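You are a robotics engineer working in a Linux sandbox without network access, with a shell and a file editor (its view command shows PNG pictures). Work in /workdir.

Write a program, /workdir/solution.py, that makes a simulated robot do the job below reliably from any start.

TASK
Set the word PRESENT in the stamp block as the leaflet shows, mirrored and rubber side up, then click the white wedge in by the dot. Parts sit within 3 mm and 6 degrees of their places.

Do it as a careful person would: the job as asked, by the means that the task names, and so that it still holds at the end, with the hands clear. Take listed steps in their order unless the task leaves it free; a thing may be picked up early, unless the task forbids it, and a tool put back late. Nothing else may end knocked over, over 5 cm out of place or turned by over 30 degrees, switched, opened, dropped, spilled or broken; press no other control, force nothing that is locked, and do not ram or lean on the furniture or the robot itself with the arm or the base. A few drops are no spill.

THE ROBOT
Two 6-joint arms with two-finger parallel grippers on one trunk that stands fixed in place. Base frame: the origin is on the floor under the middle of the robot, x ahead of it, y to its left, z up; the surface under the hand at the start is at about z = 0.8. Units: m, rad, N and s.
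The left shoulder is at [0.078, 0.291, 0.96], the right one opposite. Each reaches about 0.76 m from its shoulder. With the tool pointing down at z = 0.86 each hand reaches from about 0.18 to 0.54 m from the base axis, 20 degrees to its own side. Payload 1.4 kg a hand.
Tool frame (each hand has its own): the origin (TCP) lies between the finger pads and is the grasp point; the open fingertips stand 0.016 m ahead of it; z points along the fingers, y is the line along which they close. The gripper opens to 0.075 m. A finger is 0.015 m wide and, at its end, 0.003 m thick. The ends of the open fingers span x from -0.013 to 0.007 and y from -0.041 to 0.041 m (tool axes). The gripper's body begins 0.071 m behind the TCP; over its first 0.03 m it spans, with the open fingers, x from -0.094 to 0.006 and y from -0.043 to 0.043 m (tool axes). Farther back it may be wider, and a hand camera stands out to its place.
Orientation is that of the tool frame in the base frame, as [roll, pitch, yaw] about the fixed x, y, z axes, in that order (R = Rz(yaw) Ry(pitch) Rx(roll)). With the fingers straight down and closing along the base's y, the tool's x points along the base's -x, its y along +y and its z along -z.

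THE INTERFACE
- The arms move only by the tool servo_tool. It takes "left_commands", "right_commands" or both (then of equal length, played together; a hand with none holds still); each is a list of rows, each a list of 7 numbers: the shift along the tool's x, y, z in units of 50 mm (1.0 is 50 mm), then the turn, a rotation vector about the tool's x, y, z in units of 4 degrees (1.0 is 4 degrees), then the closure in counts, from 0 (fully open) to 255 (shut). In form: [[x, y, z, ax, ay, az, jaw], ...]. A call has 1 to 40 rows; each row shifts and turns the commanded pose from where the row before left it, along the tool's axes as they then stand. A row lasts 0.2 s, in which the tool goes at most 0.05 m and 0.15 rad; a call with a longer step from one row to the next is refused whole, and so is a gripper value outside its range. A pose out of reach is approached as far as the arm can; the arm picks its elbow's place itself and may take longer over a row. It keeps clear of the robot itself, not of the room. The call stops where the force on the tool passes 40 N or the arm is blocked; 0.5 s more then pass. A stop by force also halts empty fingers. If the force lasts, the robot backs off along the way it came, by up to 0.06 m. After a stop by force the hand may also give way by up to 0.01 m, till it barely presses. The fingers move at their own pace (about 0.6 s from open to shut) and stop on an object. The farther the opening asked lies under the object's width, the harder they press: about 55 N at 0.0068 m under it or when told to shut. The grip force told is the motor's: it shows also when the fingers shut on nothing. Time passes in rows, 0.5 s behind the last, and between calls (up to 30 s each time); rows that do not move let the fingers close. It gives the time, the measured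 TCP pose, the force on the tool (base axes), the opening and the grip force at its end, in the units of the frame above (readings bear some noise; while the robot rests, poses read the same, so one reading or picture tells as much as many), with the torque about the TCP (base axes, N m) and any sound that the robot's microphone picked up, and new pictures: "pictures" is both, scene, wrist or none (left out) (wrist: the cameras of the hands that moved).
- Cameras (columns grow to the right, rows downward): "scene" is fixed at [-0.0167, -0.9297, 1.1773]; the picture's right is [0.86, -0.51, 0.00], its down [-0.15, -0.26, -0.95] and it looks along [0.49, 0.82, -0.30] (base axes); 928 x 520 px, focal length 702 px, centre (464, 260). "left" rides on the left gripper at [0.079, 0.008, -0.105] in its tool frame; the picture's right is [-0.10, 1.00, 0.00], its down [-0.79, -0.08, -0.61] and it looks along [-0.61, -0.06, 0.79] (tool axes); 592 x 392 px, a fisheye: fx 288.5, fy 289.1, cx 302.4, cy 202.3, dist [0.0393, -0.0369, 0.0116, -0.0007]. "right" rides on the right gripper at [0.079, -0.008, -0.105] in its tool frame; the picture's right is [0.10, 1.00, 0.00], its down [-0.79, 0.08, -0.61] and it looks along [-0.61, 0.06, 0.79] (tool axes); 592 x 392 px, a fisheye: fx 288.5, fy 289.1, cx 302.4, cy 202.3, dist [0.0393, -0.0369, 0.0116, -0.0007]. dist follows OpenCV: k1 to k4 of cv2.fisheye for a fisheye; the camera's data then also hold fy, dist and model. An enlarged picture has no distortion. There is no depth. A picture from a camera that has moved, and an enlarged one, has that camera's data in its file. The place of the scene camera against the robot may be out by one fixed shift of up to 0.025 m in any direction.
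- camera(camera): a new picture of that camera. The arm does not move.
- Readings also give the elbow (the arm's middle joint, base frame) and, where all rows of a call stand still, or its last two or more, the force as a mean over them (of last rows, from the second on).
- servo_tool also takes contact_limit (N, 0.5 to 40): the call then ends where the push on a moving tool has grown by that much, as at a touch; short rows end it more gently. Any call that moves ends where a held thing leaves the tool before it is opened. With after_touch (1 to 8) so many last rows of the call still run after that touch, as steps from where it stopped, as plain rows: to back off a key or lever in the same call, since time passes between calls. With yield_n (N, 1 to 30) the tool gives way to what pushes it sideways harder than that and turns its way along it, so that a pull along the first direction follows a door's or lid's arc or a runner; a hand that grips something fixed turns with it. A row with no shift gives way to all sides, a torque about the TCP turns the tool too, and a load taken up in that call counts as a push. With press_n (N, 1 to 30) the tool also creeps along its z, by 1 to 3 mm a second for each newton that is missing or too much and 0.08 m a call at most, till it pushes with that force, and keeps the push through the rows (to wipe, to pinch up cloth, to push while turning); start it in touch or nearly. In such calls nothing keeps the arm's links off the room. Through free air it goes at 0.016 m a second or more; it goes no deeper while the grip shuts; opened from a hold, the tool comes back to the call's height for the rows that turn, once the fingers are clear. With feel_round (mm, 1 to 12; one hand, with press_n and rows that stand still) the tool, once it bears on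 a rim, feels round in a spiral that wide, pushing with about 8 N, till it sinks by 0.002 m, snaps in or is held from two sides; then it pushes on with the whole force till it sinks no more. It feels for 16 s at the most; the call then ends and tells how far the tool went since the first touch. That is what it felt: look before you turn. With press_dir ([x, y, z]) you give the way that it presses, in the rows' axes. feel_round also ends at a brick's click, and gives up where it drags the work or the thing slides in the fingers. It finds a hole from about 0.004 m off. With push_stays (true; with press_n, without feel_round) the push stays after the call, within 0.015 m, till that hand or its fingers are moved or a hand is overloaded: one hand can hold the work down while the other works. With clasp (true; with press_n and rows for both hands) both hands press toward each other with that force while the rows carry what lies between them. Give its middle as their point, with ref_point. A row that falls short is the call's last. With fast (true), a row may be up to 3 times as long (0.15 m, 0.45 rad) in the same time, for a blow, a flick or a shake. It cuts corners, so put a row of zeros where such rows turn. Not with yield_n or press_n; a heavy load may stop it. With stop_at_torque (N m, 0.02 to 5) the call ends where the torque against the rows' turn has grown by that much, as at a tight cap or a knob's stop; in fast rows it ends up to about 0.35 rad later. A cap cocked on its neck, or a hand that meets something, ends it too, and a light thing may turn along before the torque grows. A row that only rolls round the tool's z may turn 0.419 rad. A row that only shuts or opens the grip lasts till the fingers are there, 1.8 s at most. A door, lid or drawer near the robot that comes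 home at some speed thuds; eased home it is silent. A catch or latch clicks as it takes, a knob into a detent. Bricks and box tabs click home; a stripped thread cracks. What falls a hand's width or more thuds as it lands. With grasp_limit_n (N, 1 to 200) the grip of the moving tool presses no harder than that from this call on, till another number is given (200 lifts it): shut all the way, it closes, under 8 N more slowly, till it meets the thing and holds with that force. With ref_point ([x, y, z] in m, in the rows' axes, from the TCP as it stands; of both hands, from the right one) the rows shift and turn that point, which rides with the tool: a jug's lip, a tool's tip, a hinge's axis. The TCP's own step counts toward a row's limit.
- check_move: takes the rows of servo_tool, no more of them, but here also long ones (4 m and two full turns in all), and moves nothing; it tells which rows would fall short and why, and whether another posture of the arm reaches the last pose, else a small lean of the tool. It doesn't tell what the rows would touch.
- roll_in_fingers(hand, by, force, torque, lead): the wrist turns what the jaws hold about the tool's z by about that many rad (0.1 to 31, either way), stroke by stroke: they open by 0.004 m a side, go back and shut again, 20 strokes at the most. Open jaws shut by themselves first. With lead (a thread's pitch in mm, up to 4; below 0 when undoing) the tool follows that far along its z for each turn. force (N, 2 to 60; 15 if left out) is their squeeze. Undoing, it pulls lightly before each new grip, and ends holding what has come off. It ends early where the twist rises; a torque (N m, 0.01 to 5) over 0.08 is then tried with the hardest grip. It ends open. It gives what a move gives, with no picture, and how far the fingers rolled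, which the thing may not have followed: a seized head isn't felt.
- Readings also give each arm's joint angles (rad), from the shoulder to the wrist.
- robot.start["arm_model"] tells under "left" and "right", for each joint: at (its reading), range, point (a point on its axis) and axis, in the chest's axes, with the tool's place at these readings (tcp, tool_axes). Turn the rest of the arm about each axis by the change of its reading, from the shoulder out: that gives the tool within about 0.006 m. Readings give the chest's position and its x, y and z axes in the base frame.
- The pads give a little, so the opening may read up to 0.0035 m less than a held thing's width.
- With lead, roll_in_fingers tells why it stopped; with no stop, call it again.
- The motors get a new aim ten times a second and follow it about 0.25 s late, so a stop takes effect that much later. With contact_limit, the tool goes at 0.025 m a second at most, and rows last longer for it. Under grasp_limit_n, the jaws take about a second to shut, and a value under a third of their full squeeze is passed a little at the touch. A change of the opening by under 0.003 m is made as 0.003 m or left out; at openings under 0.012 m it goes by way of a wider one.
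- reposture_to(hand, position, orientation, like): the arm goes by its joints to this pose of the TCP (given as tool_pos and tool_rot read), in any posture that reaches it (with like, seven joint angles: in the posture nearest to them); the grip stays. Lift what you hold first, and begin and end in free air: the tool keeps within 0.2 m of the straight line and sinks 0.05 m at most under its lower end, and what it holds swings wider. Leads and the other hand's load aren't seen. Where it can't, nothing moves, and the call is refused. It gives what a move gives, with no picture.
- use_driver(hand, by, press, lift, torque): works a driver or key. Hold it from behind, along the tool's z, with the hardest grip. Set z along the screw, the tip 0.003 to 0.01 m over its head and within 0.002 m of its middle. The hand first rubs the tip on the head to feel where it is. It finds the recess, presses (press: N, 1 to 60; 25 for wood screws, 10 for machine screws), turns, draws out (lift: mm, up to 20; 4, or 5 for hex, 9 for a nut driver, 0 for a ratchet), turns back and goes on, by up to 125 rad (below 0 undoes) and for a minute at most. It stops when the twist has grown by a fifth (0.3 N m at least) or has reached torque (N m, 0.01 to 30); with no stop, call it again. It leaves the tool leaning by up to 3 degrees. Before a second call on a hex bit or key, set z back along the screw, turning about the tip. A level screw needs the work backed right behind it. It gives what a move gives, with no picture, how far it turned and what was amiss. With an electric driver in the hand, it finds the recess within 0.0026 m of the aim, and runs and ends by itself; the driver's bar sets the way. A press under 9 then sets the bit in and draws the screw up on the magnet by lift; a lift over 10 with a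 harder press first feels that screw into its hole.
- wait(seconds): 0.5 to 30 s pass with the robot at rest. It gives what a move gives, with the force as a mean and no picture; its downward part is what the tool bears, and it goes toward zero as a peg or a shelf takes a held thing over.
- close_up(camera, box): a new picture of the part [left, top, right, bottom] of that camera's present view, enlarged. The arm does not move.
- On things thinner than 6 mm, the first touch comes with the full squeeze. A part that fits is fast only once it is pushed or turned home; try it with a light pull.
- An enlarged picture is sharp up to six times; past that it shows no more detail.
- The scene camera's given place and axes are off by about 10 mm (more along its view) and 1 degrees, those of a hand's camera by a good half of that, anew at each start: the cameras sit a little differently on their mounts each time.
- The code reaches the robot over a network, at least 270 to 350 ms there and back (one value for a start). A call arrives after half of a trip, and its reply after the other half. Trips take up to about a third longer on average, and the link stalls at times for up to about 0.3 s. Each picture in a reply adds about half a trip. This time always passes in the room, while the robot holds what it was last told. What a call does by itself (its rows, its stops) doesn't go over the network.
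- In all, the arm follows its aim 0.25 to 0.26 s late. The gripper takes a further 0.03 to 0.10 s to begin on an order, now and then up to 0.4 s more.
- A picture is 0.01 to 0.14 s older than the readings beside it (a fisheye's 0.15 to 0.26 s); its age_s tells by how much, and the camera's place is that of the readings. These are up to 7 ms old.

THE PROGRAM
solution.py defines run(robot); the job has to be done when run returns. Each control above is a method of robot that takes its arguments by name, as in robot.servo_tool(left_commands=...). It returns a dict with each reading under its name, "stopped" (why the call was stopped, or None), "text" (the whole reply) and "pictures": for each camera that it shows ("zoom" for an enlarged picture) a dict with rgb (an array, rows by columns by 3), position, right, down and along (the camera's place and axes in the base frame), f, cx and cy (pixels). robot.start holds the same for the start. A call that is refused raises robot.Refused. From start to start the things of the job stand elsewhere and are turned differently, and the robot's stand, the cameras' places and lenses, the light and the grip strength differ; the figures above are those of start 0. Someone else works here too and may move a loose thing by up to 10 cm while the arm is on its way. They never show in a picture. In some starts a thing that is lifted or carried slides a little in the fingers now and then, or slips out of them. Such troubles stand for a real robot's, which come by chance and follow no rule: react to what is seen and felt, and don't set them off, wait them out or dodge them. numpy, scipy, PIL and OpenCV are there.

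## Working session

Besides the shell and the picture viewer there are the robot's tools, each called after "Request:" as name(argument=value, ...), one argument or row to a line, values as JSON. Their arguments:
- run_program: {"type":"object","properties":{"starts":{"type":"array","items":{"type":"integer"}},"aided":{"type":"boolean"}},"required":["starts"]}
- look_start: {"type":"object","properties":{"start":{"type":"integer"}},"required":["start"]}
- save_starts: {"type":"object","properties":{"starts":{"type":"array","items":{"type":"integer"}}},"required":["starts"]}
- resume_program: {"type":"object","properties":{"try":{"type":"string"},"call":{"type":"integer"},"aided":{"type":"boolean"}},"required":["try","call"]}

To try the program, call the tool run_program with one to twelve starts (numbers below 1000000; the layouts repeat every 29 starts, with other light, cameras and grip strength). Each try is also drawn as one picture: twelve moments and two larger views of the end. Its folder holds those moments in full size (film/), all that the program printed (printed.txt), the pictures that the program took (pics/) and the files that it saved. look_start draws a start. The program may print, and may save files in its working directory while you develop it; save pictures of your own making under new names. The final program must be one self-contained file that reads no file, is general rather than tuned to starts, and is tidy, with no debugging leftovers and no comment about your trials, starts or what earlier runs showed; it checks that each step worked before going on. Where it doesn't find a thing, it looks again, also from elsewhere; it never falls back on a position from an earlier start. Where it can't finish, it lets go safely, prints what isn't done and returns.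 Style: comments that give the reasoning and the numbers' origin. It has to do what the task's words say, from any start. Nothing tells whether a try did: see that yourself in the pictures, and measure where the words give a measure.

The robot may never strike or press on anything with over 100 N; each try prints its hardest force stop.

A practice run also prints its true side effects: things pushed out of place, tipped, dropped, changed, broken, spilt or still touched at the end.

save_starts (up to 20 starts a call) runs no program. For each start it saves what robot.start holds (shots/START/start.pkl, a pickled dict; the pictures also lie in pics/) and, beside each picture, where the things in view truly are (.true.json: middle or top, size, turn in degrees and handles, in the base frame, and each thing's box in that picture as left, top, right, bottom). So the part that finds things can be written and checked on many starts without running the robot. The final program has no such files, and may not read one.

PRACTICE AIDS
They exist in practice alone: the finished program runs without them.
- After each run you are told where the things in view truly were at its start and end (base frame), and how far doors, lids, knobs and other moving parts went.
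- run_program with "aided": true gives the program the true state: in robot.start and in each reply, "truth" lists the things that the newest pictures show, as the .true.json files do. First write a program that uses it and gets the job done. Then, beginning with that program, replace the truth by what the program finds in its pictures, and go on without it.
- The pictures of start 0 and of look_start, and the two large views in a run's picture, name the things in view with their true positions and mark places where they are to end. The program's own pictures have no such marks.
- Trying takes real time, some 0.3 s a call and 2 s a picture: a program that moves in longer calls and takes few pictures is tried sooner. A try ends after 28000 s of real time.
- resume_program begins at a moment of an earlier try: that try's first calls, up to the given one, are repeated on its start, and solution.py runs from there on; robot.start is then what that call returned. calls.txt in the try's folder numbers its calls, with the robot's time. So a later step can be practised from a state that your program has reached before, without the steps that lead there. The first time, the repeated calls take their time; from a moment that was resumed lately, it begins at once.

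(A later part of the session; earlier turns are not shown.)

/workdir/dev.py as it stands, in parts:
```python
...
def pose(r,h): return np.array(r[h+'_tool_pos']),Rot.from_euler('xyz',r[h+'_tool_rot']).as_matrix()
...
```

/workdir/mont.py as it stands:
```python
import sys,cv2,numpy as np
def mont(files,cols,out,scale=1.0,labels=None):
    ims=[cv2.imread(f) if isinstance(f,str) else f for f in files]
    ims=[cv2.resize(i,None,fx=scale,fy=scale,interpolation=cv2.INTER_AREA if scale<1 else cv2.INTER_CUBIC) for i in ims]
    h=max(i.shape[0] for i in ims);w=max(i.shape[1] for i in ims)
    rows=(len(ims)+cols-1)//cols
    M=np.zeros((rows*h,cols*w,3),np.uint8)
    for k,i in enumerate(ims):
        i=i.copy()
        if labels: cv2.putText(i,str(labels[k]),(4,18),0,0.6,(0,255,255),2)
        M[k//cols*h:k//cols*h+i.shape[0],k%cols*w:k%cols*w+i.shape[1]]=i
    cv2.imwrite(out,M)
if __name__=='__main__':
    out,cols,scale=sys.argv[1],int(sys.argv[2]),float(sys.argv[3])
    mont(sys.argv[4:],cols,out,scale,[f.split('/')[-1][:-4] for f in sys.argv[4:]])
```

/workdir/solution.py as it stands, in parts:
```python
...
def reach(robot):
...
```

Request:
run_program(
  starts=[9,0,17],
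)

```text
start 9: the program ran to its end; ended at 75 s after 220 calls; force stops 0; side effects: none; picture: runs/006_start9/film.png
truly, at the start (base frame, m): orange letter stamp middle [0.444, -0.11, 0.821], turned 64.0 degrees; blue letter stamp middle [0.535, -0.189, 0.821], turned 140.0 degrees; red letter stamp middle [0.428, -0.023, 0.821], turned 4.0 degrees; green letter stamp middle [0.4, -0.179, 0.821], turned 89.0 degrees; red letter stamp middle [0.565, 0.188, 0.821], turned -12.0 degrees; yellow letter stamp middle [0.413, 0.115, 0.821], turned -84.0 degrees; teal letter stamp middle [0.495, 0.173, 0.821], turned -24.0 degrees; locking wedge middle [0.512, -0.09, 0.816], turned 4.0 degrees; stamp leaflet middle [0.468, -0.485, 0.933], turned -88.0 degrees; purple letter stamp middle [0.415, 0.23, 0.821], turned -78.0 degrees; pink letter stamp middle [0.413, 0.04, 0.821], turned -95.0 degrees; type board middle [0.475, 0.04, 0.808], turned -90.0 degrees; stamp block middle [0.505, 0.04, 0.821], turned -90.0 degrees; round brush middle [0.44, -0.735, 0.804], turned 95.0 degrees; gesso jar lid middle [0.638, 0.252, 0.807], turned -90.0 degrees; gesso jar middle [0.688, 0.172, 0.843], turned -90.0 degrees
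truly, at the end (base frame, m): orange letter stamp middle [0.444, -0.11, 0.821], turned 64.0 degrees; blue letter stamp middle [0.535, -0.189, 0.821], turned 140.0 degrees; red letter stamp middle [0.428, -0.023, 0.821], turned 4.0 degrees; green letter stamp middle [0.4, -0.179, 0.821], turned 89.0 degrees; red letter stamp middle [0.565, 0.188, 0.821], turned -12.0 degrees; yellow letter stamp middle [0.413, 0.115, 0.821], turned -84.0 degrees; teal letter stamp middle [0.495, 0.173, 0.821], turned -24.0 degrees; locking wedge middle [0.512, -0.09, 0.816], turned 4.0 degrees; stamp leaflet middle [0.468, -0.485, 0.933], turned -88.0 degrees; purple letter stamp middle [0.415, 0.23, 0.821], turned -78.0 degrees; pink letter stamp middle [0.413, 0.04, 0.821], turned -95.0 degrees; type board middle [0.475, 0.04, 0.808], turned -90.0 degrees; stamp block middle [0.505, 0.04, 0.821], turned -90.0 degrees; round brush middle [0.44, -0.735, 0.804], turned 95.0 degrees; gesso jar lid middle [0.638, 0.252, 0.807], turned -90.0 degrees; gesso jar middle [0.688, 0.172, 0.843], turned -90.0 degrees
0.652  1.     1.347  1.635 -0.423] {'stopped': None, 'text': 'every row is in reach', 'every row is in reach': '', 'pictures': {}}
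left [ 0.341 -0.074  0.899] [-0.805  0.803  1.039  1.296  1.494 -1.612] {'stopped': None, 'text': 'every row is in reach', 'every row is in reach': '', 'pictures': {}}
left [0.534 0.061 0.88 ] [-0.259  1.12   0.645  1.344  1.138 -1.648] {'stopped': None, 'text': 'every row is in reach', 'every row is in reach': '', 'pictures': {}}
right [ 0.503 -0.289  0.849] [-0.287  1.097  0.99   1.378  2.258  1.085] {'stopped': None, 'text': 'right hand would fall short: row 1 (row 1: joint 4 at its end (1 is at the shoulder); short by 0.255 m and 1.292 rad; another posture of the arm reaches the last pose)', 'right hand would fall short': 'row 1 (row 1: joint 4 at its end (1 is at the shoulder); short by 0.255 m and 1.292 rad; another posture of the arm reaches the last pose)', 'pictures': {}}
right [ 0.347 -0.277  0.88 ] [ 0.419  0.598  1.704  1.277  1.142 -0.728] {'stopped': None, 'text': 'every row is in reach', 'every row is in reach': '', 'pictures': {}}
right [ 0.383 -0.214  0.876] [ 0.344  0.798  1.249  1.442  1.471 -0.267] {'stopped': None, 'text': 'every row is in reach', 'every row is in reach': '', 'pictures': {}}
right [0.323 0.114 0.96 ] [0.834 0.659 1.114 1.232 1.85  2.031] {'stopped': None, 'text': 'right hand would fall short: row 1 (row 1: the arm would meet the other arm; short by 0.01 m and 0.017 rad; no clear posture reaches the last pose from here; it does with the tool turned by [0.105, 0.227, 0.052] rad about the base axes)', 'right hand would fall short': 'row 1 (row 1: the arm would meet the other arm; short by 0.01 m and 0.017 rad; no clear posture reaches the last pose from here; it does with the tool turned by [0.105, 0.227, 0.052] rad about the base axes)', 'pictures': {}}
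right [ 0.576 -0.258  0.862] [ 0.125  1.13   0.55   1.511  1.666 -2.048] {'stopped': None, 'text': 'every row is in reach', 'every row is in reach': '', 'pictures': {}}
right [ 0.452 -0.219  0.97 ] [-0.184  0.318  1.853  0.82   2.399  1.775] {'stopped': None, 'text': 'right hand would fall short: row 1 (row 1: joint 4 at its end (1 is at the shoulder); short by 0.274 m and 1.92 rad; another posture of the arm reaches the last pose)', 'right hand would fall short': 'row 1 (row 1: joint 4 at its end (1 is at the shoulder); short by 0.274 m and 1.92 rad; another posture of the arm reaches the last pose)', 'pictures': {}}
Sat Dec 26 10:01:43 2026

start 0: the program ran to its end; ended at 15 s after 10 calls; force stops 0; side effects: none; picture: runs/006_start0/film.png
truly, at the start (base frame, m): orange letter stamp middle [0.482, -0.13, 0.821], turned 176.0 degrees; blue letter stamp middle [0.534, -0.205, 0.816], turned 43.0 degrees; red letter stamp middle [0.408, -0.021, 0.821], turned 11.0 degrees; green letter stamp middle [0.41, -0.218, 0.811], turned 17.0 degrees; red letter stamp middle [0.563, 0.217, 0.821], turned 88.0 degrees; yellow letter stamp middle [0.422, 0.089, 0.821], turned -71.0 degrees; teal letter stamp middle [0.47, 0.175, 0.821], turned -97.0 degrees; locking wedge middle [0.549, -0.081, 0.816], turned -162.0 degrees; stamp leaflet middle [0.479, -0.461, 0.933], turned -98.0 degrees; purple letter stamp middle [0.415, 0.23, 0.821], turned -78.0 degrees; pink letter stamp middle [0.413, 0.04, 0.821], turned -95.0 degrees; type board middle [0.475, 0.04, 0.808], turned -90.0 degrees; stamp block middle [0.505, 0.04, 0.821], turned -90.0 degrees; round brush middle [0.44, -0.735, 0.804], turned 95.0 degrees; gesso jar lid middle [0.638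, 0.252, 0.807], turned -90.0 degrees; gesso jar middle [0.688, 0.172, 0.843], turned -90.0 degrees
truly, at the end (base frame, m): orange letter stamp middle [0.482, -0.13, 0.821], turned 176.0 degrees; blue letter stamp middle [0.534, -0.205, 0.816], turned 43.0 degrees; red letter stamp middle [0.408, -0.021, 0.821], turned 11.0 degrees; green letter stamp middle [0.41, -0.218, 0.811], turned 17.0 degrees; red letter stamp middle [0.563, 0.217, 0.821], turned 88.0 degrees; yellow letter stamp middle [0.422, 0.089, 0.821], turned -71.0 degrees; teal letter stamp middle [0.47, 0.175, 0.821], turned -97.0 degrees; purple letter stamp middle [0.415, 0.23, 0.821], turned -78.0 degrees; stamp leaflet middle [0.479, -0.461, 0.933], turned -98.0 degrees; pink letter stamp middle [0.413, 0.04, 0.821], turned -95.0 degrees; type board middle [0.475, 0.04, 0.808], turned -90.0 degrees; stamp block middle [0.505, 0.04, 0.821], turned -90.0 degrees; round brush middle [0.44, -0.735, 0.804], turned 95.0 degrees; mop brush middle [0.44, -0.784, 0.807], turned -87.0 degrees; liner brush middle [0.44, -0.827, 0.802], turned -87.0 degrees; gesso jar lid middle [0.638, 0.252, 0.807], turned -90.0 degrees
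Sat Dec 26 09:59:45 2026
right t 1.1 cmd [ 0.26 -0.46  0.98] err mm [-0.2 -1.  -0.1] deg [-0.1  1.1 -0.2] F [2.9, -0.8, 1.8] open 0.0751 None real 1.3
right t 2.9 cmd [ 0.22 -0.5   0.96] err mm [-0.2  3.5  1.7] deg [ 0.2 -0.4  0.8] F [-0.3, 0.0, 0.6] open 0.0751 None real 2.1
["right joints allow a turn about the tool's z of: [2.443, -1.745]"]
right t 7.4 cmd [ 0.22 -0.5   0.96] err mm [ 2.5 -0.9 -1.6] deg [ 0.5 -0.2 -0.8] F [1.8, -2.7, 1.9] open 0.0751 None real 3.9
["right joints allow a turn about the tool's z of: [4.014, -0.175]"]
right t 13.4 cmd [ 0.22 -0.5   0.96] err mm [ 2.  -0.5 -1.9] deg [0.6 0.1 0.8] F [0.9, -2.2, -0.5] open 0.0751 None real 5.0
["right joints allow a turn about the tool's z of: [1.396, -2.793]"]
Sat Dec 26 10:00:09 2026

start 17: the program ran to its end; ended at 52 s after 49 calls; force stops 0; side effects: none; picture: runs/006_start17/film.png
truly, at the start (base frame, m): orange letter stamp middle [0.475, -0.175, 0.821], turned 140.0 degrees; blue letter stamp middle [0.595, -0.265, 0.816], turned 139.0 degrees; red letter stamp middle [0.381, -0.119, 0.821], turned -56.0 degrees; green letter stamp middle [0.453, -0.303, 0.812], turned 88.0 degrees; red letter stamp middle [0.491, 0.129, 0.821], turned -100.0 degrees; yellow letter stamp middle [0.357, 0.054, 0.812], turned 160.0 degrees; teal letter stamp middle [0.47, 0.075, 0.821], turned -97.0 degrees; locking wedge middle [0.589, -0.225, 0.812], turned -1.0 degrees; purple letter stamp middle [0.415, 0.13, 0.821], turned -78.0 degrees; pink letter stamp middle [0.413, -0.06, 0.821], turned -95.0 degrees; type board middle [0.475, -0.06, 0.808], turned -90.0 degrees; stamp block middle [0.505, -0.06, 0.821], turned -90.0 degrees; gesso jar lid middle [0.638, 0.152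, 0.807], turned -90.0 degrees
truly, at the end (base frame, m): orange letter stamp middle [0.475, -0.175, 0.821], turned 140.0 degrees; blue letter stamp middle [0.595, -0.265, 0.816], turned 139.0 degrees; red letter stamp middle [0.381, -0.119, 0.821], turned -56.0 degrees; green letter stamp middle [0.453, -0.303, 0.812], turned 88.0 degrees; red letter stamp middle [0.491, 0.129, 0.821], turned -100.0 degrees; yellow letter stamp middle [0.357, 0.054, 0.812], turned 160.0 degrees; teal letter stamp middle [0.47, 0.075, 0.821], turned -97.0 degrees; locking wedge middle [0.589, -0.225, 0.812], turned -1.0 degrees; pink letter stamp middle [0.413, -0.06, 0.821], turned -95.0 degrees; type board middle [0.475, -0.06, 0.808], turned -90.0 degrees; stamp block middle [0.505, -0.06, 0.821], turned -90.0 degrees; purple letter stamp middle [0.415, 0.13, 0.821], turned -78.0 degrees; gesso jar middle [0.688, 0.072, 0.843], turned -90.0 degrees; gesso jar lid middle [0.638, 0.152, 0.807], turned -90.0 degrees; felt pen cap middle [0.666, -0.27, 0.806], turned -6.0 degrees; pen cap middle [0.727, 0.139, 0.807], turned 92.0 degrees
.505 -0.09   0.885] err mm [-1.  -0.3 -9. ] deg [-0.4  0.6 -0. ] F [3.4, 1.2, -1.0] open 0.075 None real 0.9
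    ["right joints allow a turn about the tool's z of: [0.175, -4.014]"] [0.248, 0.791, 0.0, 1.236, 1.038, 1.237, 1.833]
right t 36.7 cmd [ 0.505 -0.09   0.884] err mm [-0.9 -0.5 -8.1] deg [-0.4  0.7  0. ] F [1.4, 0.5, -0.1] open 0.075 None real 0.9
    ["right joints allow a turn about the tool's z of: [0.175, -4.014]"] [0.246, 0.791, 0.0, 1.236, 1.038, 1.237, 1.831]
right t 37.8 cmd [ 0.505 -0.09   0.883] err mm [-0.9 -0.6 -7.1] deg [-0.4  0.7  0. ] F [1.7, 0.3, -0.1] open 0.075 None real 1.8
    ["right joints allow a turn about the tool's z of: [0.175, -4.014]"] [0.246, 0.791, 0.0, 1.236, 1.038, 1.237, 1.831]
right t 38.8 cmd [ 0.505 -0.09   0.882] err mm [-1.4 -0.8 -6.5] deg [-0.4  0.7  0. ] F [8.4, 1.3, 0.7] open 0.075 None real 0.9
    ["right joints allow a turn about the tool's z of: [0.175, -4.014]"] [0.246, 0.789, 0.0, 1.239, 1.038, 1.237, 1.831]
right t 39.9 cmd [ 0.505 -0.09   0.881] err mm [-1.8 -0.5 -6. ] deg [-0.5  0.7  0. ] F [2.4, 0.0, -0.3] open 0.075 None real 0.7
    ["right joints allow a turn about the tool's z of: [0.175, -4.014]"] [0.248, 0.791, 0.0, 1.239, 1.038, 1.237, 1.833]
right t 40.9 cmd [ 0.505 -0.09   0.88 ] err mm [-1.8 -0.5 -4.9] deg [-0.4  0.7  0. ] F [3.3, 0.0, -0.4] open 0.075 None real 0.7
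    ["right joints allow a turn about the tool's z of: [0.175, -4.014]"] [0.248, 0.791, 0.0, 1.241, 1.038, 1.237, 1.833]
right t 41.9 cmd [ 0.505 -0.11   0.865] err mm [-3.3  0.2 -4.5] deg [-0.6  1.  -0.2] F [5.3, 1.0, 0.6] open 0.075 None real 1.0
    ["right joints allow a turn about the tool's z of: [0.175, -4.014]"] [0.208, 0.787, 0.0, 1.304, 0.993, 1.236, 1.794]
right t 44.2 cmd [ 0.505 -0.07   0.865] err mm [-5.7 -2.3  3.8] deg [-0.   0.1  0.3] F [-1.8, -0.5, 0.8] open 0.075 None real 1.5
    ["right joints allow a turn about the tool's z of: [0.175, -4.014]"] [0.286, 0.789, 0.0, 1.272, 0.983, 1.236, 1.868]
right t 46.3 cmd [ 0.505 -0.15   0.865] err mm [-1.2  0.1 -8.3] deg [ 0.3  0.7 -0.3] F [-0.9, -0.2, -1.4] open 0.075 None real 1.5
    ["right joints allow a turn about the tool's z of: [0.175, -3.84]"] [0.171, 0.78, 0.0, 1.276, 1.065, 1.393, 1.749]
right t 51.0 cmd [ 0.45 -0.06  0.87] err mm [-1.9 -1.  -8. ] deg [-0.3  1.3 -0.4] F [4.0, 1.8, 0.5] open 0.075 None real 4.0
    ["right joints allow a turn about the tool's z of: [1.745, -2.443]"] [0.562, 0.649, 0.0, 1.426, 0.763, 1.695, 0.375]
Sat Dec 26 10:01:00 2026
```

```bash
cd /workdir; for d in $(ls -d runs/* | tail -3); do echo $d; cut -c1-330 $d/printed.txt; done
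```

```text
runs/006_start0
Sat Dec 26 09:59:45 2026
right t 1.1 cmd [ 0.26 -0.46  0.98] err mm [-0.2 -1.  -0.1] deg [-0.1  1.1 -0.2] F [2.9, -0.8, 1.8] open 0.0751 None real 1.3
right t 2.9 cmd [ 0.22 -0.5   0.96] err mm [-0.2  3.5  1.7] deg [ 0.2 -0.4  0.8] F [-0.3, 0.0, 0.6] open 0.0751 None real 2.1
["right joints allow a turn about the tool's z of: [2.443, -1.745]"]
right t 7.4 cmd [ 0.22 -0.5   0.96] err mm [ 2.5 -0.9 -1.6] deg [ 0.5 -0.2 -0.8] F [1.8, -2.7, 1.9] open 0.0751 None real 3.9
["right joints allow a turn about the tool's z of: [4.014, -0.175]"]
right t 13.4 cmd [ 0.22 -0.5   0.96] err mm [ 2.  -0.5 -1.9] deg [0.6 0.1 0.8] F [0.9, -2.2, -0.5] open 0.0751 None real 5.0
["right joints allow a turn about the tool's z of: [1.396, -2.793]"]
Sat Dec 26 10:00:09 2026
runs/006_start17
Sat Dec 26 09:59:45 2026
right t 1.1 cmd [ 0.3 -0.2  1. ] err mm [ 0.4  1.3 -0.1] deg [ 0.3  0.7 -0.2] F [3.6, 1.2, 3.2] open 0.075 None real 1.6
    ["right joints allow a turn about the tool's z of: [1.745, -2.618]"] [0.372, -0.026, 0.0, 1.756, 1.258, 1.625, 0.372]
right t 3.0 cmd [ 0.42 -0.1   0.93] err mm [-6.  -5.1  1.6] deg [0.1 0.8 0.2] F [-5.5, -3.6, -2.1] open 0.075 None real 1.8
    ["right joints allow a turn about the tool's z of: [1.571, -2.618]"] [0.483, 0.543, 0.0, 1.309, 1.148, 1.642, 0.475]
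right t 5.6 cmd [ 0.48 -0.08  0.9 ] err mm [-0.1 -0.2  3.3] deg [-0.4 -0.8  0.7] F [-7.7, -2.1, -1.4] open 0.075 None real 2.9
    ["right joints allow a turn about the tool's z of: [0.524, -0.349]"] [0.337, 0.929, 0.0, 0.819, 1.417, 1.41, 1.368]
right t 7.4 cmd [ 0.505 -0.09   0.88 ] err mm [-3.2 -0.8 -8.9] deg [-0.6  1.2  0.7] F [5.2, 1.2, -0.4] open 0.075 None real 2.3
    ["right joints allow a turn about the tool's z of: [0.175, -4.014]"] [0.248, 0.799, 0.0, 1.239, 1.04, 1.237, 1.82]
right t 8.9 cmd [ 0.505 -0.09   0.88 ] err mm [-3.3 -0.9 -9. ] deg [-0.6  1.2  0.7] F [4.6, 0.3, 0.5] open 0.075 None real 1.9
    ["right joints allow a turn about the tool's z of: [0.175, -4.014]"] [0.248, 0.799, 0.0, 1.239, 1.04, 1.237, 1.82]
right t 10.9 cmd [ 0.506 -0.09   0.88 ] err mm [-4.1 -1.  -9.1] deg [-0.6  1.2  0.6] F [-1.6, -0.6, -1.0] open 0.075 None real 1.1
    ["right joints allow a turn about the tool's z of: [0.175, -4.014]"] [0.246, 0.801, 0.0, 1.237, 1.04, 1.237, 1.82]
right t 11.9 cmd [ 0.507 -0.09   0.88 ] err mm [-3.8 -1.  -8.1] deg [-0.6  0.9  0.6] F [-4.5, -0.5, -1.1] open 0.075 None real 1.7
    ["right joints allow a turn about the tool's z of: [0.175, -4.014]"] [0.246, 0.801, 0.0, 1.234, 1.04, 1.237, 1.82]
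right t 13.0 cmd [ 0.508 -0.09   0.88 ] err mm [-4.7 -1.3 -8. ] deg [-0.6  0.9  0.5] F [-2.6, -0.8, -0.7] open 0.075 None real 0.9
    ["right joints allow a turn about the tool's z of: [0.175, -4.014]"] [0.246, 0.801, 0.0, 1.234, 1.04, 1.237, 1.82]
right t 14.0 cmd [ 0.509 -0.09   0.88 ] err mm [-5.6 -1.3 -7.8] deg [-0.5  0.8  0.5] F [-2.4, -0.2, -1.4] open 0.075 None real 1.2
    ["right joints allow a turn about the tool's z of: [0.175, -4.014]"] [0.246, 0.801, 0.0, 1.234, 1.04, 1.237, 1.82]
right t 15.0 cmd [ 0.51 -0.09  0.88] err mm [-2.6 -0.6 -4.2] deg [-0.4  0.2  0.6] F [-4.2, 0.0, -0.7] open 0.075 None real 1.2
    ["right joints allow a turn about the tool's z of: [0.175, -4.014]"] [0.244, 0.801, 0.0, 1.218, 1.042, 1.237, 1.82]
right t 16.1 cmd [ 0.509 -0.09   0.88 ] err mm [-1.6 -0.3 -4. ] deg [-0.4  0.1  0.6] F [-1.5, 0.2, 0.2] open 0.075 None real 1.6
    ["right joints allow a turn about the tool's z of: [0.175, -4.014]"] [0.246, 0.801, 0.0, 1.218, 1.04, 1.237, 1.82]
right t 17.1 cmd [ 0.508 -0.09   0.88 ] err mm [-0.6 -0.4 -4. ] deg [-0.4  0.1  0.6] F [0.5, 1.1, 0.6] open 0.075 None real 1.8
    ["right joints allow a turn about the tool's z of: [0.175, -4.014]"] [0.244, 0.801, 0.0, 1.218, 1.04, 1.237, 1.82]
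right t 18.1 cmd [ 0.507 -0.09   0.88 ] err mm [ 0.1 -0.7 -3.4] deg [-0.3  0.1  0.6] F [6.0, 0.9, 0.8] open 0.075 None real 1.0
    ["right joints allow a turn about the tool's z of: [0.175, -4.014]"] [0.244, 0.799, 0.0, 1.22, 1.04, 1.237, 1.82]
right t 19.1 cmd [ 0.506 -0.09   0.88 ] err mm [-1.4 -0.8 -6.1] deg [-0.5  0.6  0.5] F [4.1, 0.0, 0.6] open 0.075 None real 1.0
    ["right joints allow a turn about the tool's z of: [0.175, -4.014]"] [0.246, 0.799, 0.0, 1.23, 1.038, 1.237, 1.822]
right t 20.1 cmd [ 0.505 -0.09   0.88 ] err mm [-1.1 -0.5 -6.7] deg [-0.5  0.7  0.6] F [4.1, 1.3, -0.5] open 0.075 None real 0.9
    ["right joints allow a turn about the tool's z of: [0.175, -4.014]"] [0.246, 0.799, 0.0, 1.232, 1.038, 1.237, 1.822]
right t 21.2 cmd [ 0.505 -0.089  0.88 ] err mm [-1.3 -1.  -6.8] deg [-0.5  0.7  0.4] F [4.5, 0.4, 0.2] open 0.075 None real 1.3
    ["right joints allow a turn about the tool's z of: [0.175, -4.014]"] [0.248, 0.799, 0.0, 1.232, 1.038, 1.237, 1.826]
right t 22.2 cmd [ 0.505 -0.088  0.88 ] err mm [-1.3 -2.  -6.8] deg [-0.5  0.7  0.4] F [4.6, 0.6, 0.4] open 0.075 None real 1.7
    ["right joints allow a turn about the tool's z of: [0.175, -4.014]"] [0.248, 0.799, 0.0, 1.232, 1.038, 1.237, 1.826]
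right t 23.2 cmd [ 0.505 -0.087  0.88 ] err mm [-1.5 -2.2 -6.9] deg [-0.5  0.8  0.4] F [2.6, -0.1, -0.9] open 0.075 None real 0.9
    ["right joints allow a turn about the tool's z of: [0.175, -4.014]"] [0.25, 0.799, 0.0, 1.234, 1.038, 1.237, 1.827]
right t 24.3 cmd [ 0.505 -0.086  0.88 ] err mm [-1.6 -2.8 -6.9] deg [-0.5  0.8  0.3] F [3.0, 0.1, 0.0] open 0.075 None real 1.1
    ["right joints allow a turn about the tool's z of: [0.175, -4.014]"] [0.25, 0.798, 0.0, 1.234, 1.038, 1.237, 1.829]
right t 25.3 cmd [ 0.505 -0.085  0.88 ] err mm [-1.9 -3.  -6.6] deg [-0.5  0.9  0.4] F [2.2, -0.3, 0.4] open 0.075 None real 1.5
    ["right joints allow a turn about the tool's z of: [0.175, -4.014]"] [0.253, 0.798, 0.0, 1.234, 1.038, 1.237, 1.833]
right t 26.4 cmd [ 0.505 -0.086  0.88 ] err mm [-1.7 -2.2 -6.4] deg [-0.5  0.8  0.3] F [4.2, 1.4, -0.5] open 0.075 None real 1.1
    ["right joints allow a turn about the tool's z of: [0.175, -4.014]"] [0.251, 0.798, 0.0, 1.234, 1.038, 1.237, 1.833]
right t 27.4 cmd [ 0.505 -0.087  0.88 ] err mm [-1.6 -1.5 -6.5] deg [-0.5  0.8  0.2] F [3.1, -0.2, 0.3] open 0.075 None real 1.8
    ["right joints allow a turn about the tool's z of: [0.175, -4.014]"] [0.251, 0.798, 0.0, 1.234, 1.038, 1.237, 1.833]
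right t 28.4 cmd [ 0.505 -0.088  0.88 ] err mm [-1.5 -1.1 -6.6] deg [-0.5  0.8  0.2] F [3.7, 0.5, -0.1] open 0.075 None real 0.9
    ["right joints allow a turn about the tool's z of: [0.175, -4.014]"] [0.25, 0.798, 0.0, 1.234, 1.038, 1.237, 1.833]
right t 29.5 cmd [ 0.505 -0.089  0.88 ] err mm [-1.4 -0.4 -6.5] deg [-0.5  0.8  0.1] F [3.2, 0.7, -0.9] open 0.075 None real 1.0
    ["right joints allow a turn about the tool's z of: [0.175, -4.014]"] [0.25, 0.798, 0.0, 1.234, 1.038, 1.237, 1.833]
right t 30.5 cmd [ 0.505 -0.09   0.88 ] err mm [-1.4 -0.1 -6.8] deg [-0.5  0.9  0.1] F [4.5, 0.8, -0.9] open 0.075 None real 1.1
    ["right joints allow a turn about the tool's z of: [0.175, -4.014]"] [0.248, 0.796, 0.0, 1.236, 1.038, 1.237, 1.833]
right t 31.5 cmd [ 0.505 -0.09   0.881] err mm [-1.2 -0.5 -7.3] deg [-0.5  0.8  0. ] F [2.5, 0.9, -0.2] open 0.075 None real 1.2
    ["right joints allow a turn about the tool's z of: [0.175, -4.014]"] [0.246, 0.796, 0.0, 1.236, 1.038, 1.237, 1.831]
right t 32.6 cmd [ 0.505 -0.09   0.882] err mm [-1.3 -0.3 -8.1] deg [-0.5  0.8  0. ] F [2.0, 0.5, 0.4] open 0.075 None real 1.8
    ["right joints allow a turn about the tool's z of: [0.175, -4.014]"] [0.248, 0.796, 0.0, 1.236, 1.038, 1.237, 1.833]
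right t 33.6 cmd [ 0.505 -0.09   0.883] err mm [-1.2 -0.5 -9.1] deg [-0.5  0.8  0. ] F [0.7, -0.6, -0.9] open 0.075 None real 0.8
    ["right joints allow a turn about the tool's z of: [0.175, -4.014]"] [0.248, 0.796, 0.0, 1.236, 1.038, 1.237, 1.833]
right t 34.7 cmd [ 0.505 -0.09   0.884] err mm [-1.1 -0.5 -9.8] deg [-0.5  0.8  0. ] F [1.8, 0.5, -0.4] open 0.075 None real 0.9
    ["right joints allow a turn about the tool's z of: [0.175, -4.014]"] [0.246, 0.794, 0.0, 1.236, 1.038, 1.237, 1.831]
right t 35.7 cmd [ 0.505 -0.09   0.885] err mm [-1.  -0.3 -9. ] deg [-0.4  0.6 -0. ] F [3.4, 1.2, -1.0] open 0.075 None real 0.9
    ["right joints allow a turn about the tool's z of: [0.175, -4.014]"] [0.248, 0.791, 0.0, 1.236, 1.038, 1.237, 1.833]
right t 36.7 cmd [ 0.505 -0.09   0.884] err mm [-0.9 -0.5 -8.1] deg [-0.4  0.7  0. ] F [1.4, 0.5, -0.1] open 0.075 None real 0.9
    ["right joints allow a turn about the tool's z of: [0.175, -4.014]"] [0.246, 0.791, 0.0, 1.236, 1.038, 1.237, 1.831]
right t 37.8 cmd [ 0.505 -0.09   0.883] err mm [-0.9 -0.6 -7.1] deg [-0.4  0.7  0. ] F [1.7, 0.3, -0.1] open 0.075 None real 1.8
    ["right joints allow a turn about the tool's z of: [0.175, -4.014]"] [0.246, 0.791, 0.0, 1.236, 1.038, 1.237, 1.831]
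right t 38.8 cmd [ 0.505 -0.09   0.882] err mm [-1.4 -0.8 -6.5] deg [-0.4  0.7  0. ] F [8.4, 1.3, 0.7] open 0.075 None real 0.9
    ["right joints allow a turn about the tool's z of: [0.175, -4.014]"] [0.246, 0.789, 0.0, 1.239, 1.038, 1.237, 1.831]
right t 39.9 cmd [ 0.505 -0.09   0.881] err mm [-1.8 -0.5 -6. ] deg [-0.5  0.7  0. ] F [2.4, 0.0, -0.3] open 0.075 None real 0.7
    ["right joints allow a turn about the tool's z of: [0.175, -4.014]"] [0.248, 0.791, 0.0, 1.239, 1.038, 1.237, 1.833]
right t 40.9 cmd [ 0.505 -0.09   0.88 ] err mm [-1.8 -0.5 -4.9] deg [-0.4  0.7  0. ] F [3.3, 0.0, -0.4] open 0.075 None real 0.7
    ["right joints allow a turn about the tool's z of: [0.175, -4.014]"] [0.248, 0.791, 0.0, 1.241, 1.038, 1.237, 1.833]
right t 41.9 cmd [ 0.505 -0.11   0.865] err mm [-3.3  0.2 -4.5] deg [-0.6  1.  -0.2] F [5.3, 1.0, 0.6] open 0.075 None real 1.0
    ["right joints allow a turn about the tool's z of: [0.175, -4.014]"] [0.208, 0.787, 0.0, 1.304, 0.993, 1.236, 1.794]
right t 44.2 cmd [ 0.505 -0.07   0.865] err mm [-5.7 -2.3  3.8] deg [-0.   0.1  0.3] F [-1.8, -0.5, 0.8] open 0.075 None real 1.5
    ["right joints allow a turn about the tool's z of: [0.175, -4.014]"] [0.286, 0.789, 0.0, 1.272, 0.983, 1.236, 1.868]
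right t 46.3 cmd [ 0.505 -0.15   0.865] err mm [-1.2  0.1 -8.3] deg [ 0.3  0.7 -0.3] F [-0.9, -0.2, -1.4] open 0.075 None real 1.5
    ["right joints allow a turn about the tool's z of: [0.175, -3.84]"] [0.171, 0.78, 0.0, 1.276, 1.065, 1.393, 1.749]
right t 51.0 cmd [ 0.45 -0.06  0.87] err mm [-1.9 -1.  -8. ] deg [-0.3  1.3 -0.4] F [4.0, 1.8, 0.5] open 0.075 None real 4.0
    ["right joints allow a turn about the tool's z of: [1.745, -2.443]"] [0.562, 0.649, 0.0, 1.426, 0.763, 1.695, 0.375]
Sat Dec 26 10:01:00 2026
runs/006_start9
Sat Dec 26 09:59:46 2026
left [0.464 0.27  0.86 ] [ 0.136  0.397  1.942  0.645  1.282 -2.079] {'stopped': None, 'text': 'every row is in reach', 'every row is in reach': '', 'pictures': {}}
left [0.463 0.007 0.945] [-0.536  0.811  0.841  1.26   1.058  1.124] {'stopped': None, 'text': 'every row is in reach', 'every row is in reach': '', 'pictures': {}}
left [0.326 0.213 0.961] [-0.144 -0.067  1.977  1.212  1.526 -1.985] {'stopped': None, 'text': 'every row is in reach', 'every row is in reach': '', 'pictures': {}}
left [ 0.348 -0.011  0.965] [-0.806  0.652  1.     1.347  1.635 -0.423] {'stopped': None, 'text': 'every row is in reach', 'every row is in reach': '', 'pictures': {}}
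left [ 0.341 -0.074  0.899] [-0.805  0.803  1.039  1.296  1.494 -1.612] {'stopped': None, 'text': 'every row is in reach', 'every row is in reach': '', 'pictures': {}}
left [0.534 0.061 0.88 ] [-0.259  1.12   0.645  1.344  1.138 -1.648] {'stopped': None, 'text': 'every row is in reach', 'every row is in reach': '', 'pictures': {}}
right [ 0.503 -0.289  0.849] [-0.287  1.097  0.99   1.378  2.258  1.085] {'stopped': None, 'text': 'right hand would fall short: row 1 (row 1: joint 4 at its end (1 is at the shoulder); short by 0.255 m and 1.292 rad; another posture of the arm reaches the last pose)', 'right hand would fall short': 'row 1 (row 1: joint 4 at its
right [ 0.347 -0.277  0.88 ] [ 0.419  0.598  1.704  1.277  1.142 -0.728] {'stopped': None, 'text': 'every row is in reach', 'every row is in reach': '', 'pictures': {}}
right [ 0.383 -0.214  0.876] [ 0.344  0.798  1.249  1.442  1.471 -0.267] {'stopped': None, 'text': 'every row is in reach', 'every row is in reach': '', 'pictures': {}}
right [0.323 0.114 0.96 ] [0.834 0.659 1.114 1.232 1.85  2.031] {'stopped': None, 'text': 'right hand would fall short: row 1 (row 1: the arm would meet the other arm; short by 0.01 m and 0.017 rad; no clear posture reaches the last pose from here; it does with the tool turned by [0.105, 0.227, 0.052] rad about the base axes)', 
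right [ 0.576 -0.258  0.862] [ 0.125  1.13   0.55   1.511  1.666 -2.048] {'stopped': None, 'text': 'every row is in reach', 'every row is in reach': '', 'pictures': {}}
right [ 0.452 -0.219  0.97 ] [-0.184  0.318  1.853  0.82   2.399  1.775] {'stopped': None, 'text': 'right hand would fall short: row 1 (row 1: joint 4 at its end (1 is at the shoulder); short by 0.274 m and 1.92 rad; another posture of the arm reaches the last pose)', 'right hand would fall short': 'row 1 (row 1: joint 4 at its 
Sat Dec 26 10:01:43 2026
```

```bash
cd /workdir
python3 - <<'E'
import pickle,numpy as np,k2,re
o=pickle.load(open('runs/006_start9/reach.pkl','rb'))
import collections
for j in range(6):
  for side in (0,1):
    L=[]
    for h,p,R,q,t in o:
        m=np.r_[q-k2.LO,k2.HI-q]
        if m.argmin()==j+6*side: L.append((round(m.min(),2),'ok' if 'every' in t else ('other' if 'another posture' in t else 'NO')))
    if L: print(j,side,' '.join(f'{a}{b}' for a,b in sorted(L)))
print(collections.Counter(re.sub(r'short by.*','',t) for *_,t in o))
print([np.round(q,2).tolist() for h,p,R,q,t in o if 'meet' in t and 'other arm' not in t][:8])
E
python3 mont.py m1.png 2 1 runs/006_start0/pics/*zoom.png
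```

```text
3 1 -0.05NO -0.04ok -0.04ok -0.03NO -0.03ok -0.03ok -0.02NO -0.02ok -0.02ok -0.02ok -0.01ok -0.01ok -0.01ok -0.0NO 0.0NO 0.0ok -0.0ok 0.0ok -0.0other 0.01ok 0.01ok 0.01ok 0.01ok 0.01ok 0.01other 0.02ok 0.03ok 0.03ok 0.03ok 0.03other 0.04NO 0.04ok 0.04ok 0.04ok 0.04ok 0.04ok 0.05ok 0.05ok 0.05ok 0.05ok 0.05ok 0.05other 0.06ok 0.06ok 0.06ok 0.06ok 0.07ok 0.07ok 0.07ok 0.08ok 0.08ok 0.08other 0.09ok 0.09ok 0.09ok 0.09ok 0.09ok 0.09ok 0.09ok 0.09ok 0.11NO 0.11ok 0.11ok 0.12ok 0.12ok 0.13NO 0.13ok 0.13ok 0.13ok 0.13ok 0.13ok 0.13ok 0.14NO 0.14ok 0.14ok 0.14ok 0.15ok 0.16ok 0.16ok 0.16ok 0.16other 0.17ok 0.17ok 0.18NO 0.18ok 0.18other 0.19ok 0.19ok 0.19ok 0.19ok 0.19ok 0.19ok 0.19ok 0.19ok 0.2ok 0.2ok 0.2ok 0.2ok 0.2ok 0.2ok 0.2ok 0.21NO 0.21ok 0.21ok 0.21ok 0.21ok 0.21ok 0.21ok 0.21ok 0.22ok 0.22ok 0.23ok 0.23ok 0.24ok 0.24ok 0.24ok 0.24ok 0.24ok 0.24ok 0.24ok 0.24other 0.25NO 0.25ok 0.25ok 0.25ok 0.25ok 0.25ok 0.25other 0.26ok 0.26ok 0.26other 0.27ok 0.27ok 0.27ok 0.27ok 0.27ok 0.27ok 0.28ok 0.28ok 0.28other 0.29ok 0.3NO 0.3ok 0.3ok 0.3ok 0.3other
5 0 -0.04ok -0.04ok -0.02ok -0.02ok -0.02ok -0.01ok 0.01ok 0.01ok 0.03ok 0.03ok 0.03ok 0.04ok 0.07ok 0.07ok 0.07ok 0.1ok 0.11ok 0.12ok 0.14ok 0.14ok 0.15ok 0.17ok 0.19ok 0.19ok 0.19ok 0.2ok 0.2ok 0.21ok 0.21ok 0.22ok 0.24ok 0.24ok 0.24ok 0.25ok 0.25ok 0.25ok 0.29ok 0.29ok
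5 1 -0.04NO -0.04NO -0.04ok -0.02NO -0.02NO -0.01ok 0.0ok -0.0ok 0.02ok 0.03NO 0.03ok 0.03ok 0.04other 0.05ok 0.05ok 0.07ok 0.07other 0.09ok 0.1other 0.14ok 0.14ok 0.16ok 0.18ok 0.19ok 0.2ok 0.21ok 0.21ok 0.22ok 0.23ok 0.23ok 0.23other 0.24ok 0.25ok 0.26ok 0.28other 0.29ok
Counter({'every row is in reach': 185, 'right hand would fall short: row 1 (row 1: joint 4 at its end (1 is at the shoulder); ': 15, 'right hand would fall short: row 1 (row 1: the arm would meet the other arm; ': 11, 'left hand would fall short: row 1 (row 1: joint 4 at its end (1 is at the shoulder); ': 6, 'right hand would fall short: row 1 (row 1: joint 6 at its end (1 is at the shoulder); ': 2, 'left hand would fall short: row 1 (row 1: joint 4, 6 at its end (1 is at the shoulder); ': 1})
[]
```

View /workdir/m1.png

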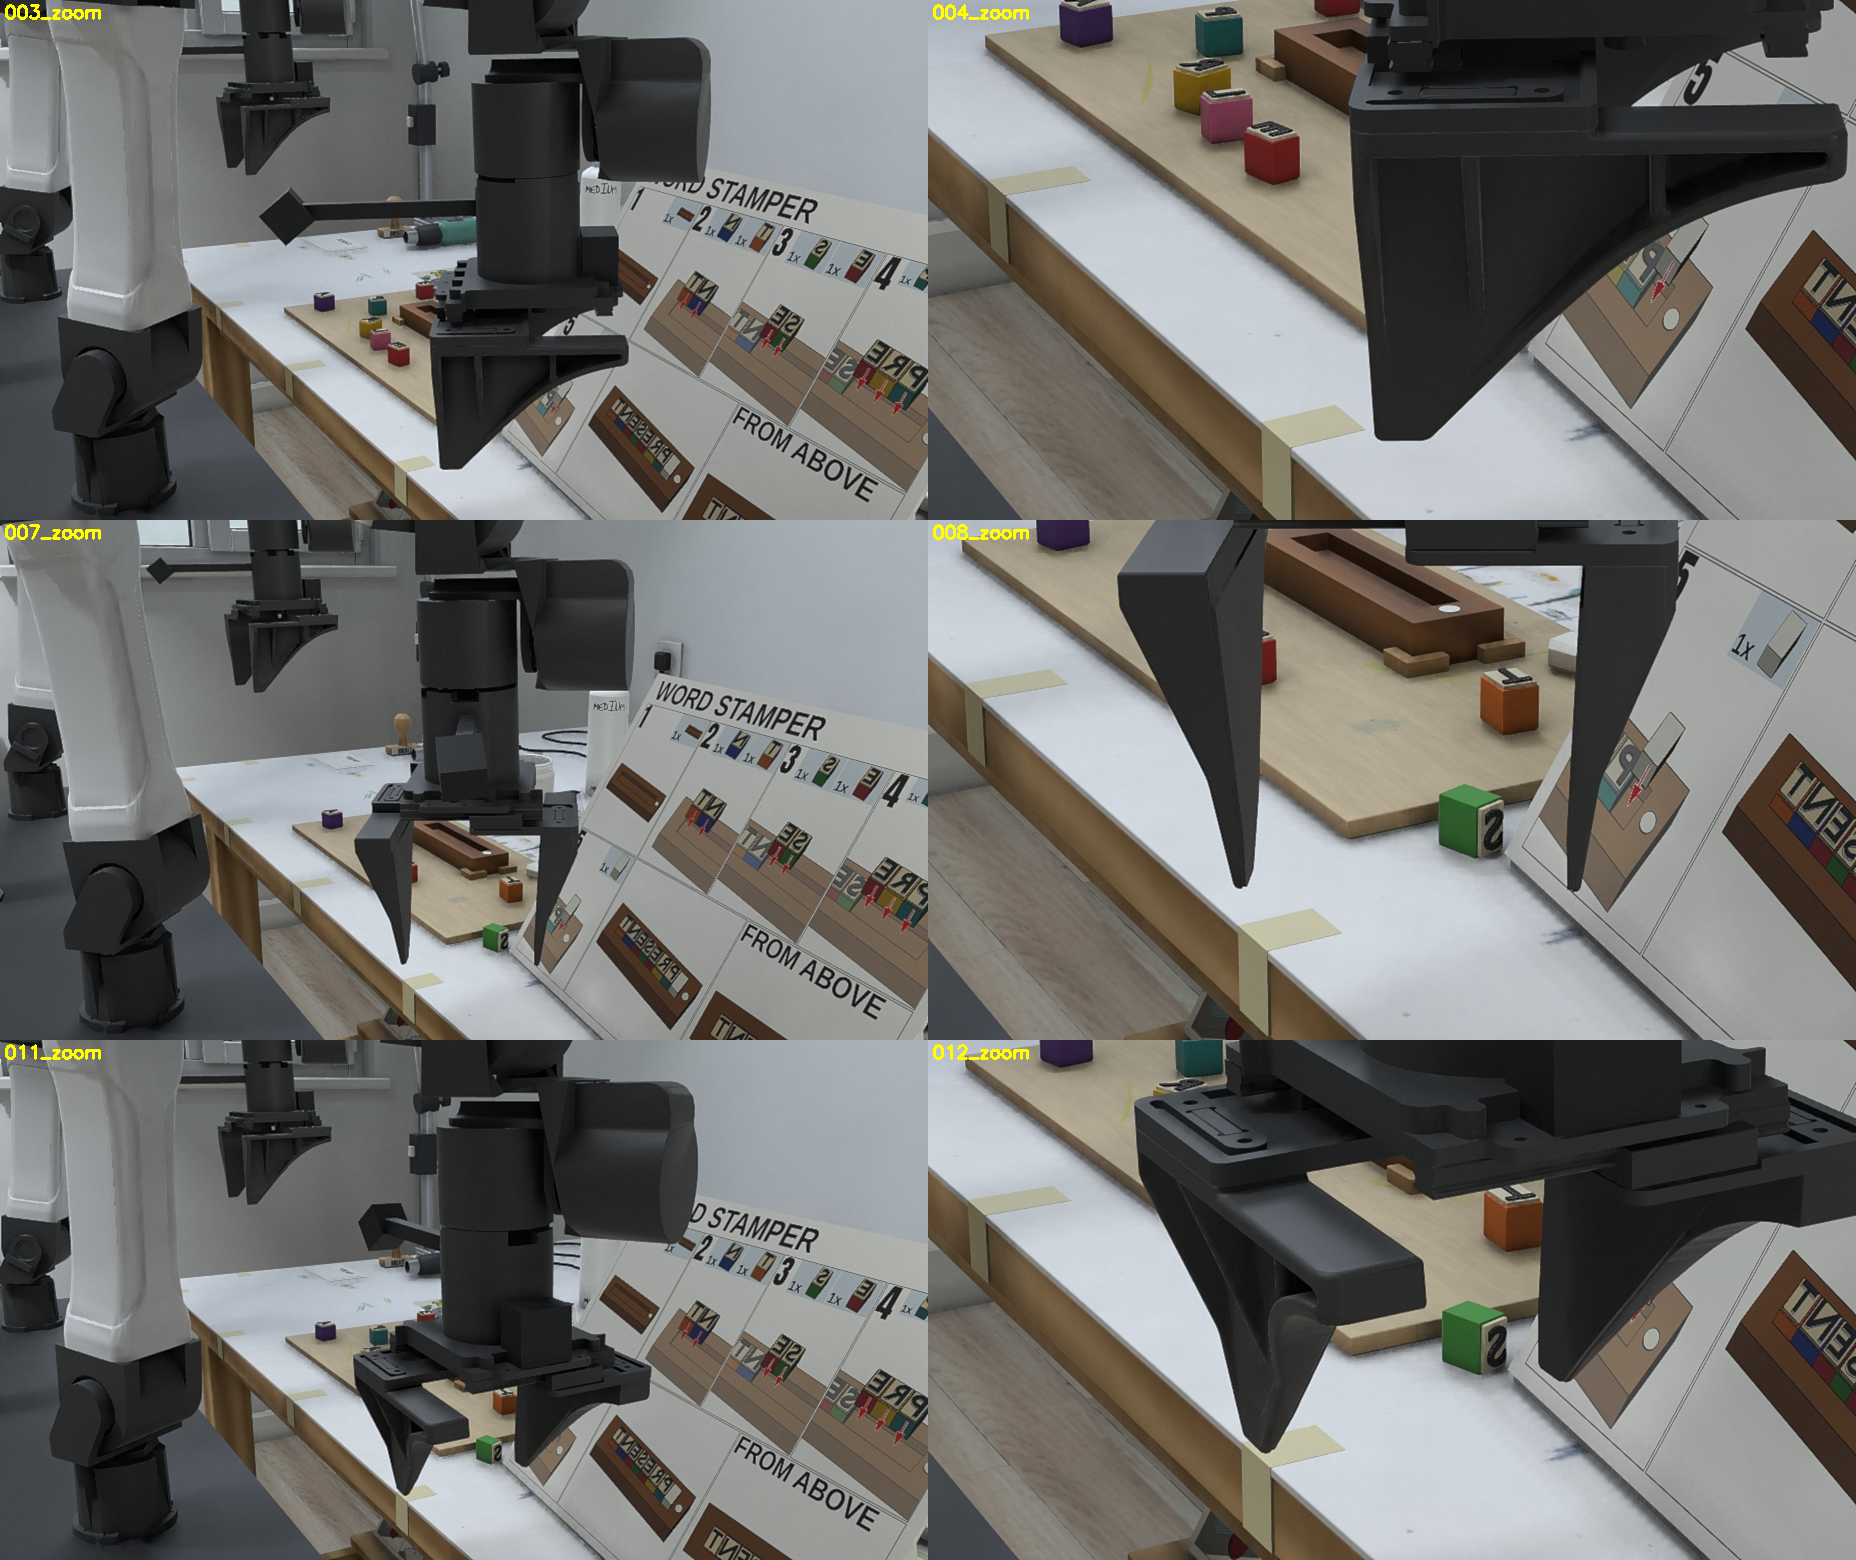

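```bash
cd /workdir; python3 - <<'E'
import pickle,numpy as np
from dev import *
log=pickle.load(open('runs/006_start0/log.pkl','rb'))
def back(k,pts,axis,val):
    r,z=log[k]; c=z['pictures']['zoom']; p,R=pose(r,'right')
    out=[]
    for (u,v),w in zip(pts,val):
        d=R.T@(c['along']+c['right']*(u-c['cx'])/c['f']+c['down']*(v-c['cy'])/c['f']); o=R.T@(c['position']-p)
        out.append(o+d*(w-o[axis])/d[axis])
    print('view dir',d/np.linalg.norm(d),r['right_joint angles'])
    return np.array(out)*1e3
# side view of near finger
pts=[(1376-928,438),(1428-928,438),(1364-928,155),(1352-928,110),(1560-928,300),(1660-928,218),(1760-928,186),(1845-928,175),(1845-928,115)]
a=back(1,pts,1,[-.04,-.04,-.06,-.065,-.045,-.05,-.055,-.06,-.06]);print(a)
pts=[(441,468),(459,468),(260,217),(291,187),(313,214),(287,244),(476,272),(580,272),(471,90),(580,90),(618,229),(618,262),(708,60),(700,178),(596,178)]
a=back(0,pts,1,[-.04,-.04]+[-.015]*4+[0]*4+[-.015]*2+[-.03]*3);print(a)
pts=[(1240-928,888-520),(1248-928,886-520),(1234-928,886-520),(1203-928,780-520),(1258-928,780-520),(1120-928,600-520),(1215-928,600-520),(1575-928,890-520),(1570-928,800-520),(1598-928,770-520),(1584-928,568-520),(1677-928,600-520)]
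a=back(3,pts,0,[0.005]*12);print(a)
pts=[(404,962-520),(537,962-520),(355,840-520),(578,828-520),(438,740-520),(486,740-520),(438,772-520),(486,800-520),(372,805-520)]
a=back(2,pts,0,[0.005,.005,.0,0,.085,.085,.09,.08,-.0]);print(a)
E
python3 mont.py m1.png 3 1 runs/006_start17/pics/*zoom.png  runs/006_start17/pics/006_right.png
```

```text
view dir [-0.1312  0.9404  0.3138] [-0.845, 0.089, 0.0, 1.805, 1.246, 1.564, -0.283]
[[  2.0842 -40.       4.0489]
 [ -8.9929 -40.       3.9741]
 [  1.8434 -60.     -66.8722]
 [  3.5848 -65.     -77.7902]
 [-36.8059 -45.     -30.0527]
 [-56.7392 -50.     -50.1205]
 [-76.0679 -55.     -58.8902]
 [-92.0172 -60.     -63.0783]
 [-91.4841 -60.     -75.4131]]
view dir [-0.0963  0.9839  0.1504] [-0.845, 0.089, 0.0, 1.805, 1.246, 1.564, -0.283]
[[   1.7065  -40.        3.7546]
 [  -7.8783  -40.        3.6899]
 [  94.684   -15.     -126.4389]
 [  77.5351  -15.     -141.9634]
 [  67.0715  -15.     -128.008 ]
 [  81.6335  -15.     -112.2018]
 [ -16.3866    0.      -93.4663]
 [ -72.4681    0.      -93.5498]
 [ -14.4499    0.     -188.9416]
 [ -69.8382    0.     -188.7863]
 [ -90.0978  -15.     -120.2172]
 [ -90.7952  -15.     -102.7792]
 [-127.2774  -30.     -204.1939]
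 [-127.2267  -30.     -148.6908]
 [ -76.4754  -30.     -148.731 ]]
view dir [-0.9498 -0.0451  0.3095] [-0.726, -0.08, 0.0, 1.986, 1.239, 1.562, -1.709]
[[  5.      34.4517   4.4079]
 [  5.      32.6089   3.8642]
 [  5.      35.81     3.9438]
 [  5.      42.053  -21.9071]
 [  5.      29.6623 -22.1815]
 [  5.      58.9482 -64.0196]
 [  5.      38.0246 -64.3904]
 [  5.     -41.5717   3.0082]
 [  5.     -40.1    -18.9214]
 [  5.     -46.1823 -26.252 ]
 [  5.     -42.2614 -73.0683]
 [  5.     -62.4431 -66.1709]]
view dir [-0.9489  0.1737  0.2636] [-0.726, -0.08, 0.0, 1.986, 1.239, 1.562, -1.709]
[[   5.       33.9625    2.7926]
 [   5.      -41.4143    0.9273]
 [   0.       59.8545  -67.8055]
 [   0.      -62.3084  -76.7176]
 [  85.        3.869  -141.4699]
 [  85.      -17.1588 -141.7098]
 [  90.        3.5604 -128.3199]
 [  80.      -16.8685 -113.2812]
 [   0.       49.6528  -87.9341]][ WARN:0@0.064] global loadsave.cpp:275 findDecoder imread_('runs/006_start17/pics/006_right.png'): can't open/read file: check file path/integrity
Traceback (most recent call last):
  File "/workdir/mont.py", line 15, in <module>
    mont(sys.argv[4:],cols,out,scale,[f.split('/')[-1][:-4] for f in sys.argv[4:]])
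    ~~~~^^^^^^^^^^^^^^^^^^^^^^^^^^^^^^^^^^^^^^^^^^^^^^^^^^^^^^^^^^^^^^^^^^^^^^^^^^^
  File "/workdir/mont.py", line 4, in mont
    ims=[cv2.resize(i,None,fx=scale,fy=scale,interpolation=cv2.INTER_AREA if scale<1 else cv2.INTER_CUBIC) for i in ims]
         ~~~~~~~~~~^^^^^^^^^^^^^^^^^^^^^^^^^^^^^^^^^^^^^^^^^^^^^^^^^^^^^^^^^^^^^^^^^^^^^^^^^^^^^^^^^^^^^^^
cv2.error: OpenCV(4.12.0) /io/opencv/modules/imgproc/src/resize.cpp:4208: error: (-215:Assertion failed) !ssize.empty() in function 'resize'
```

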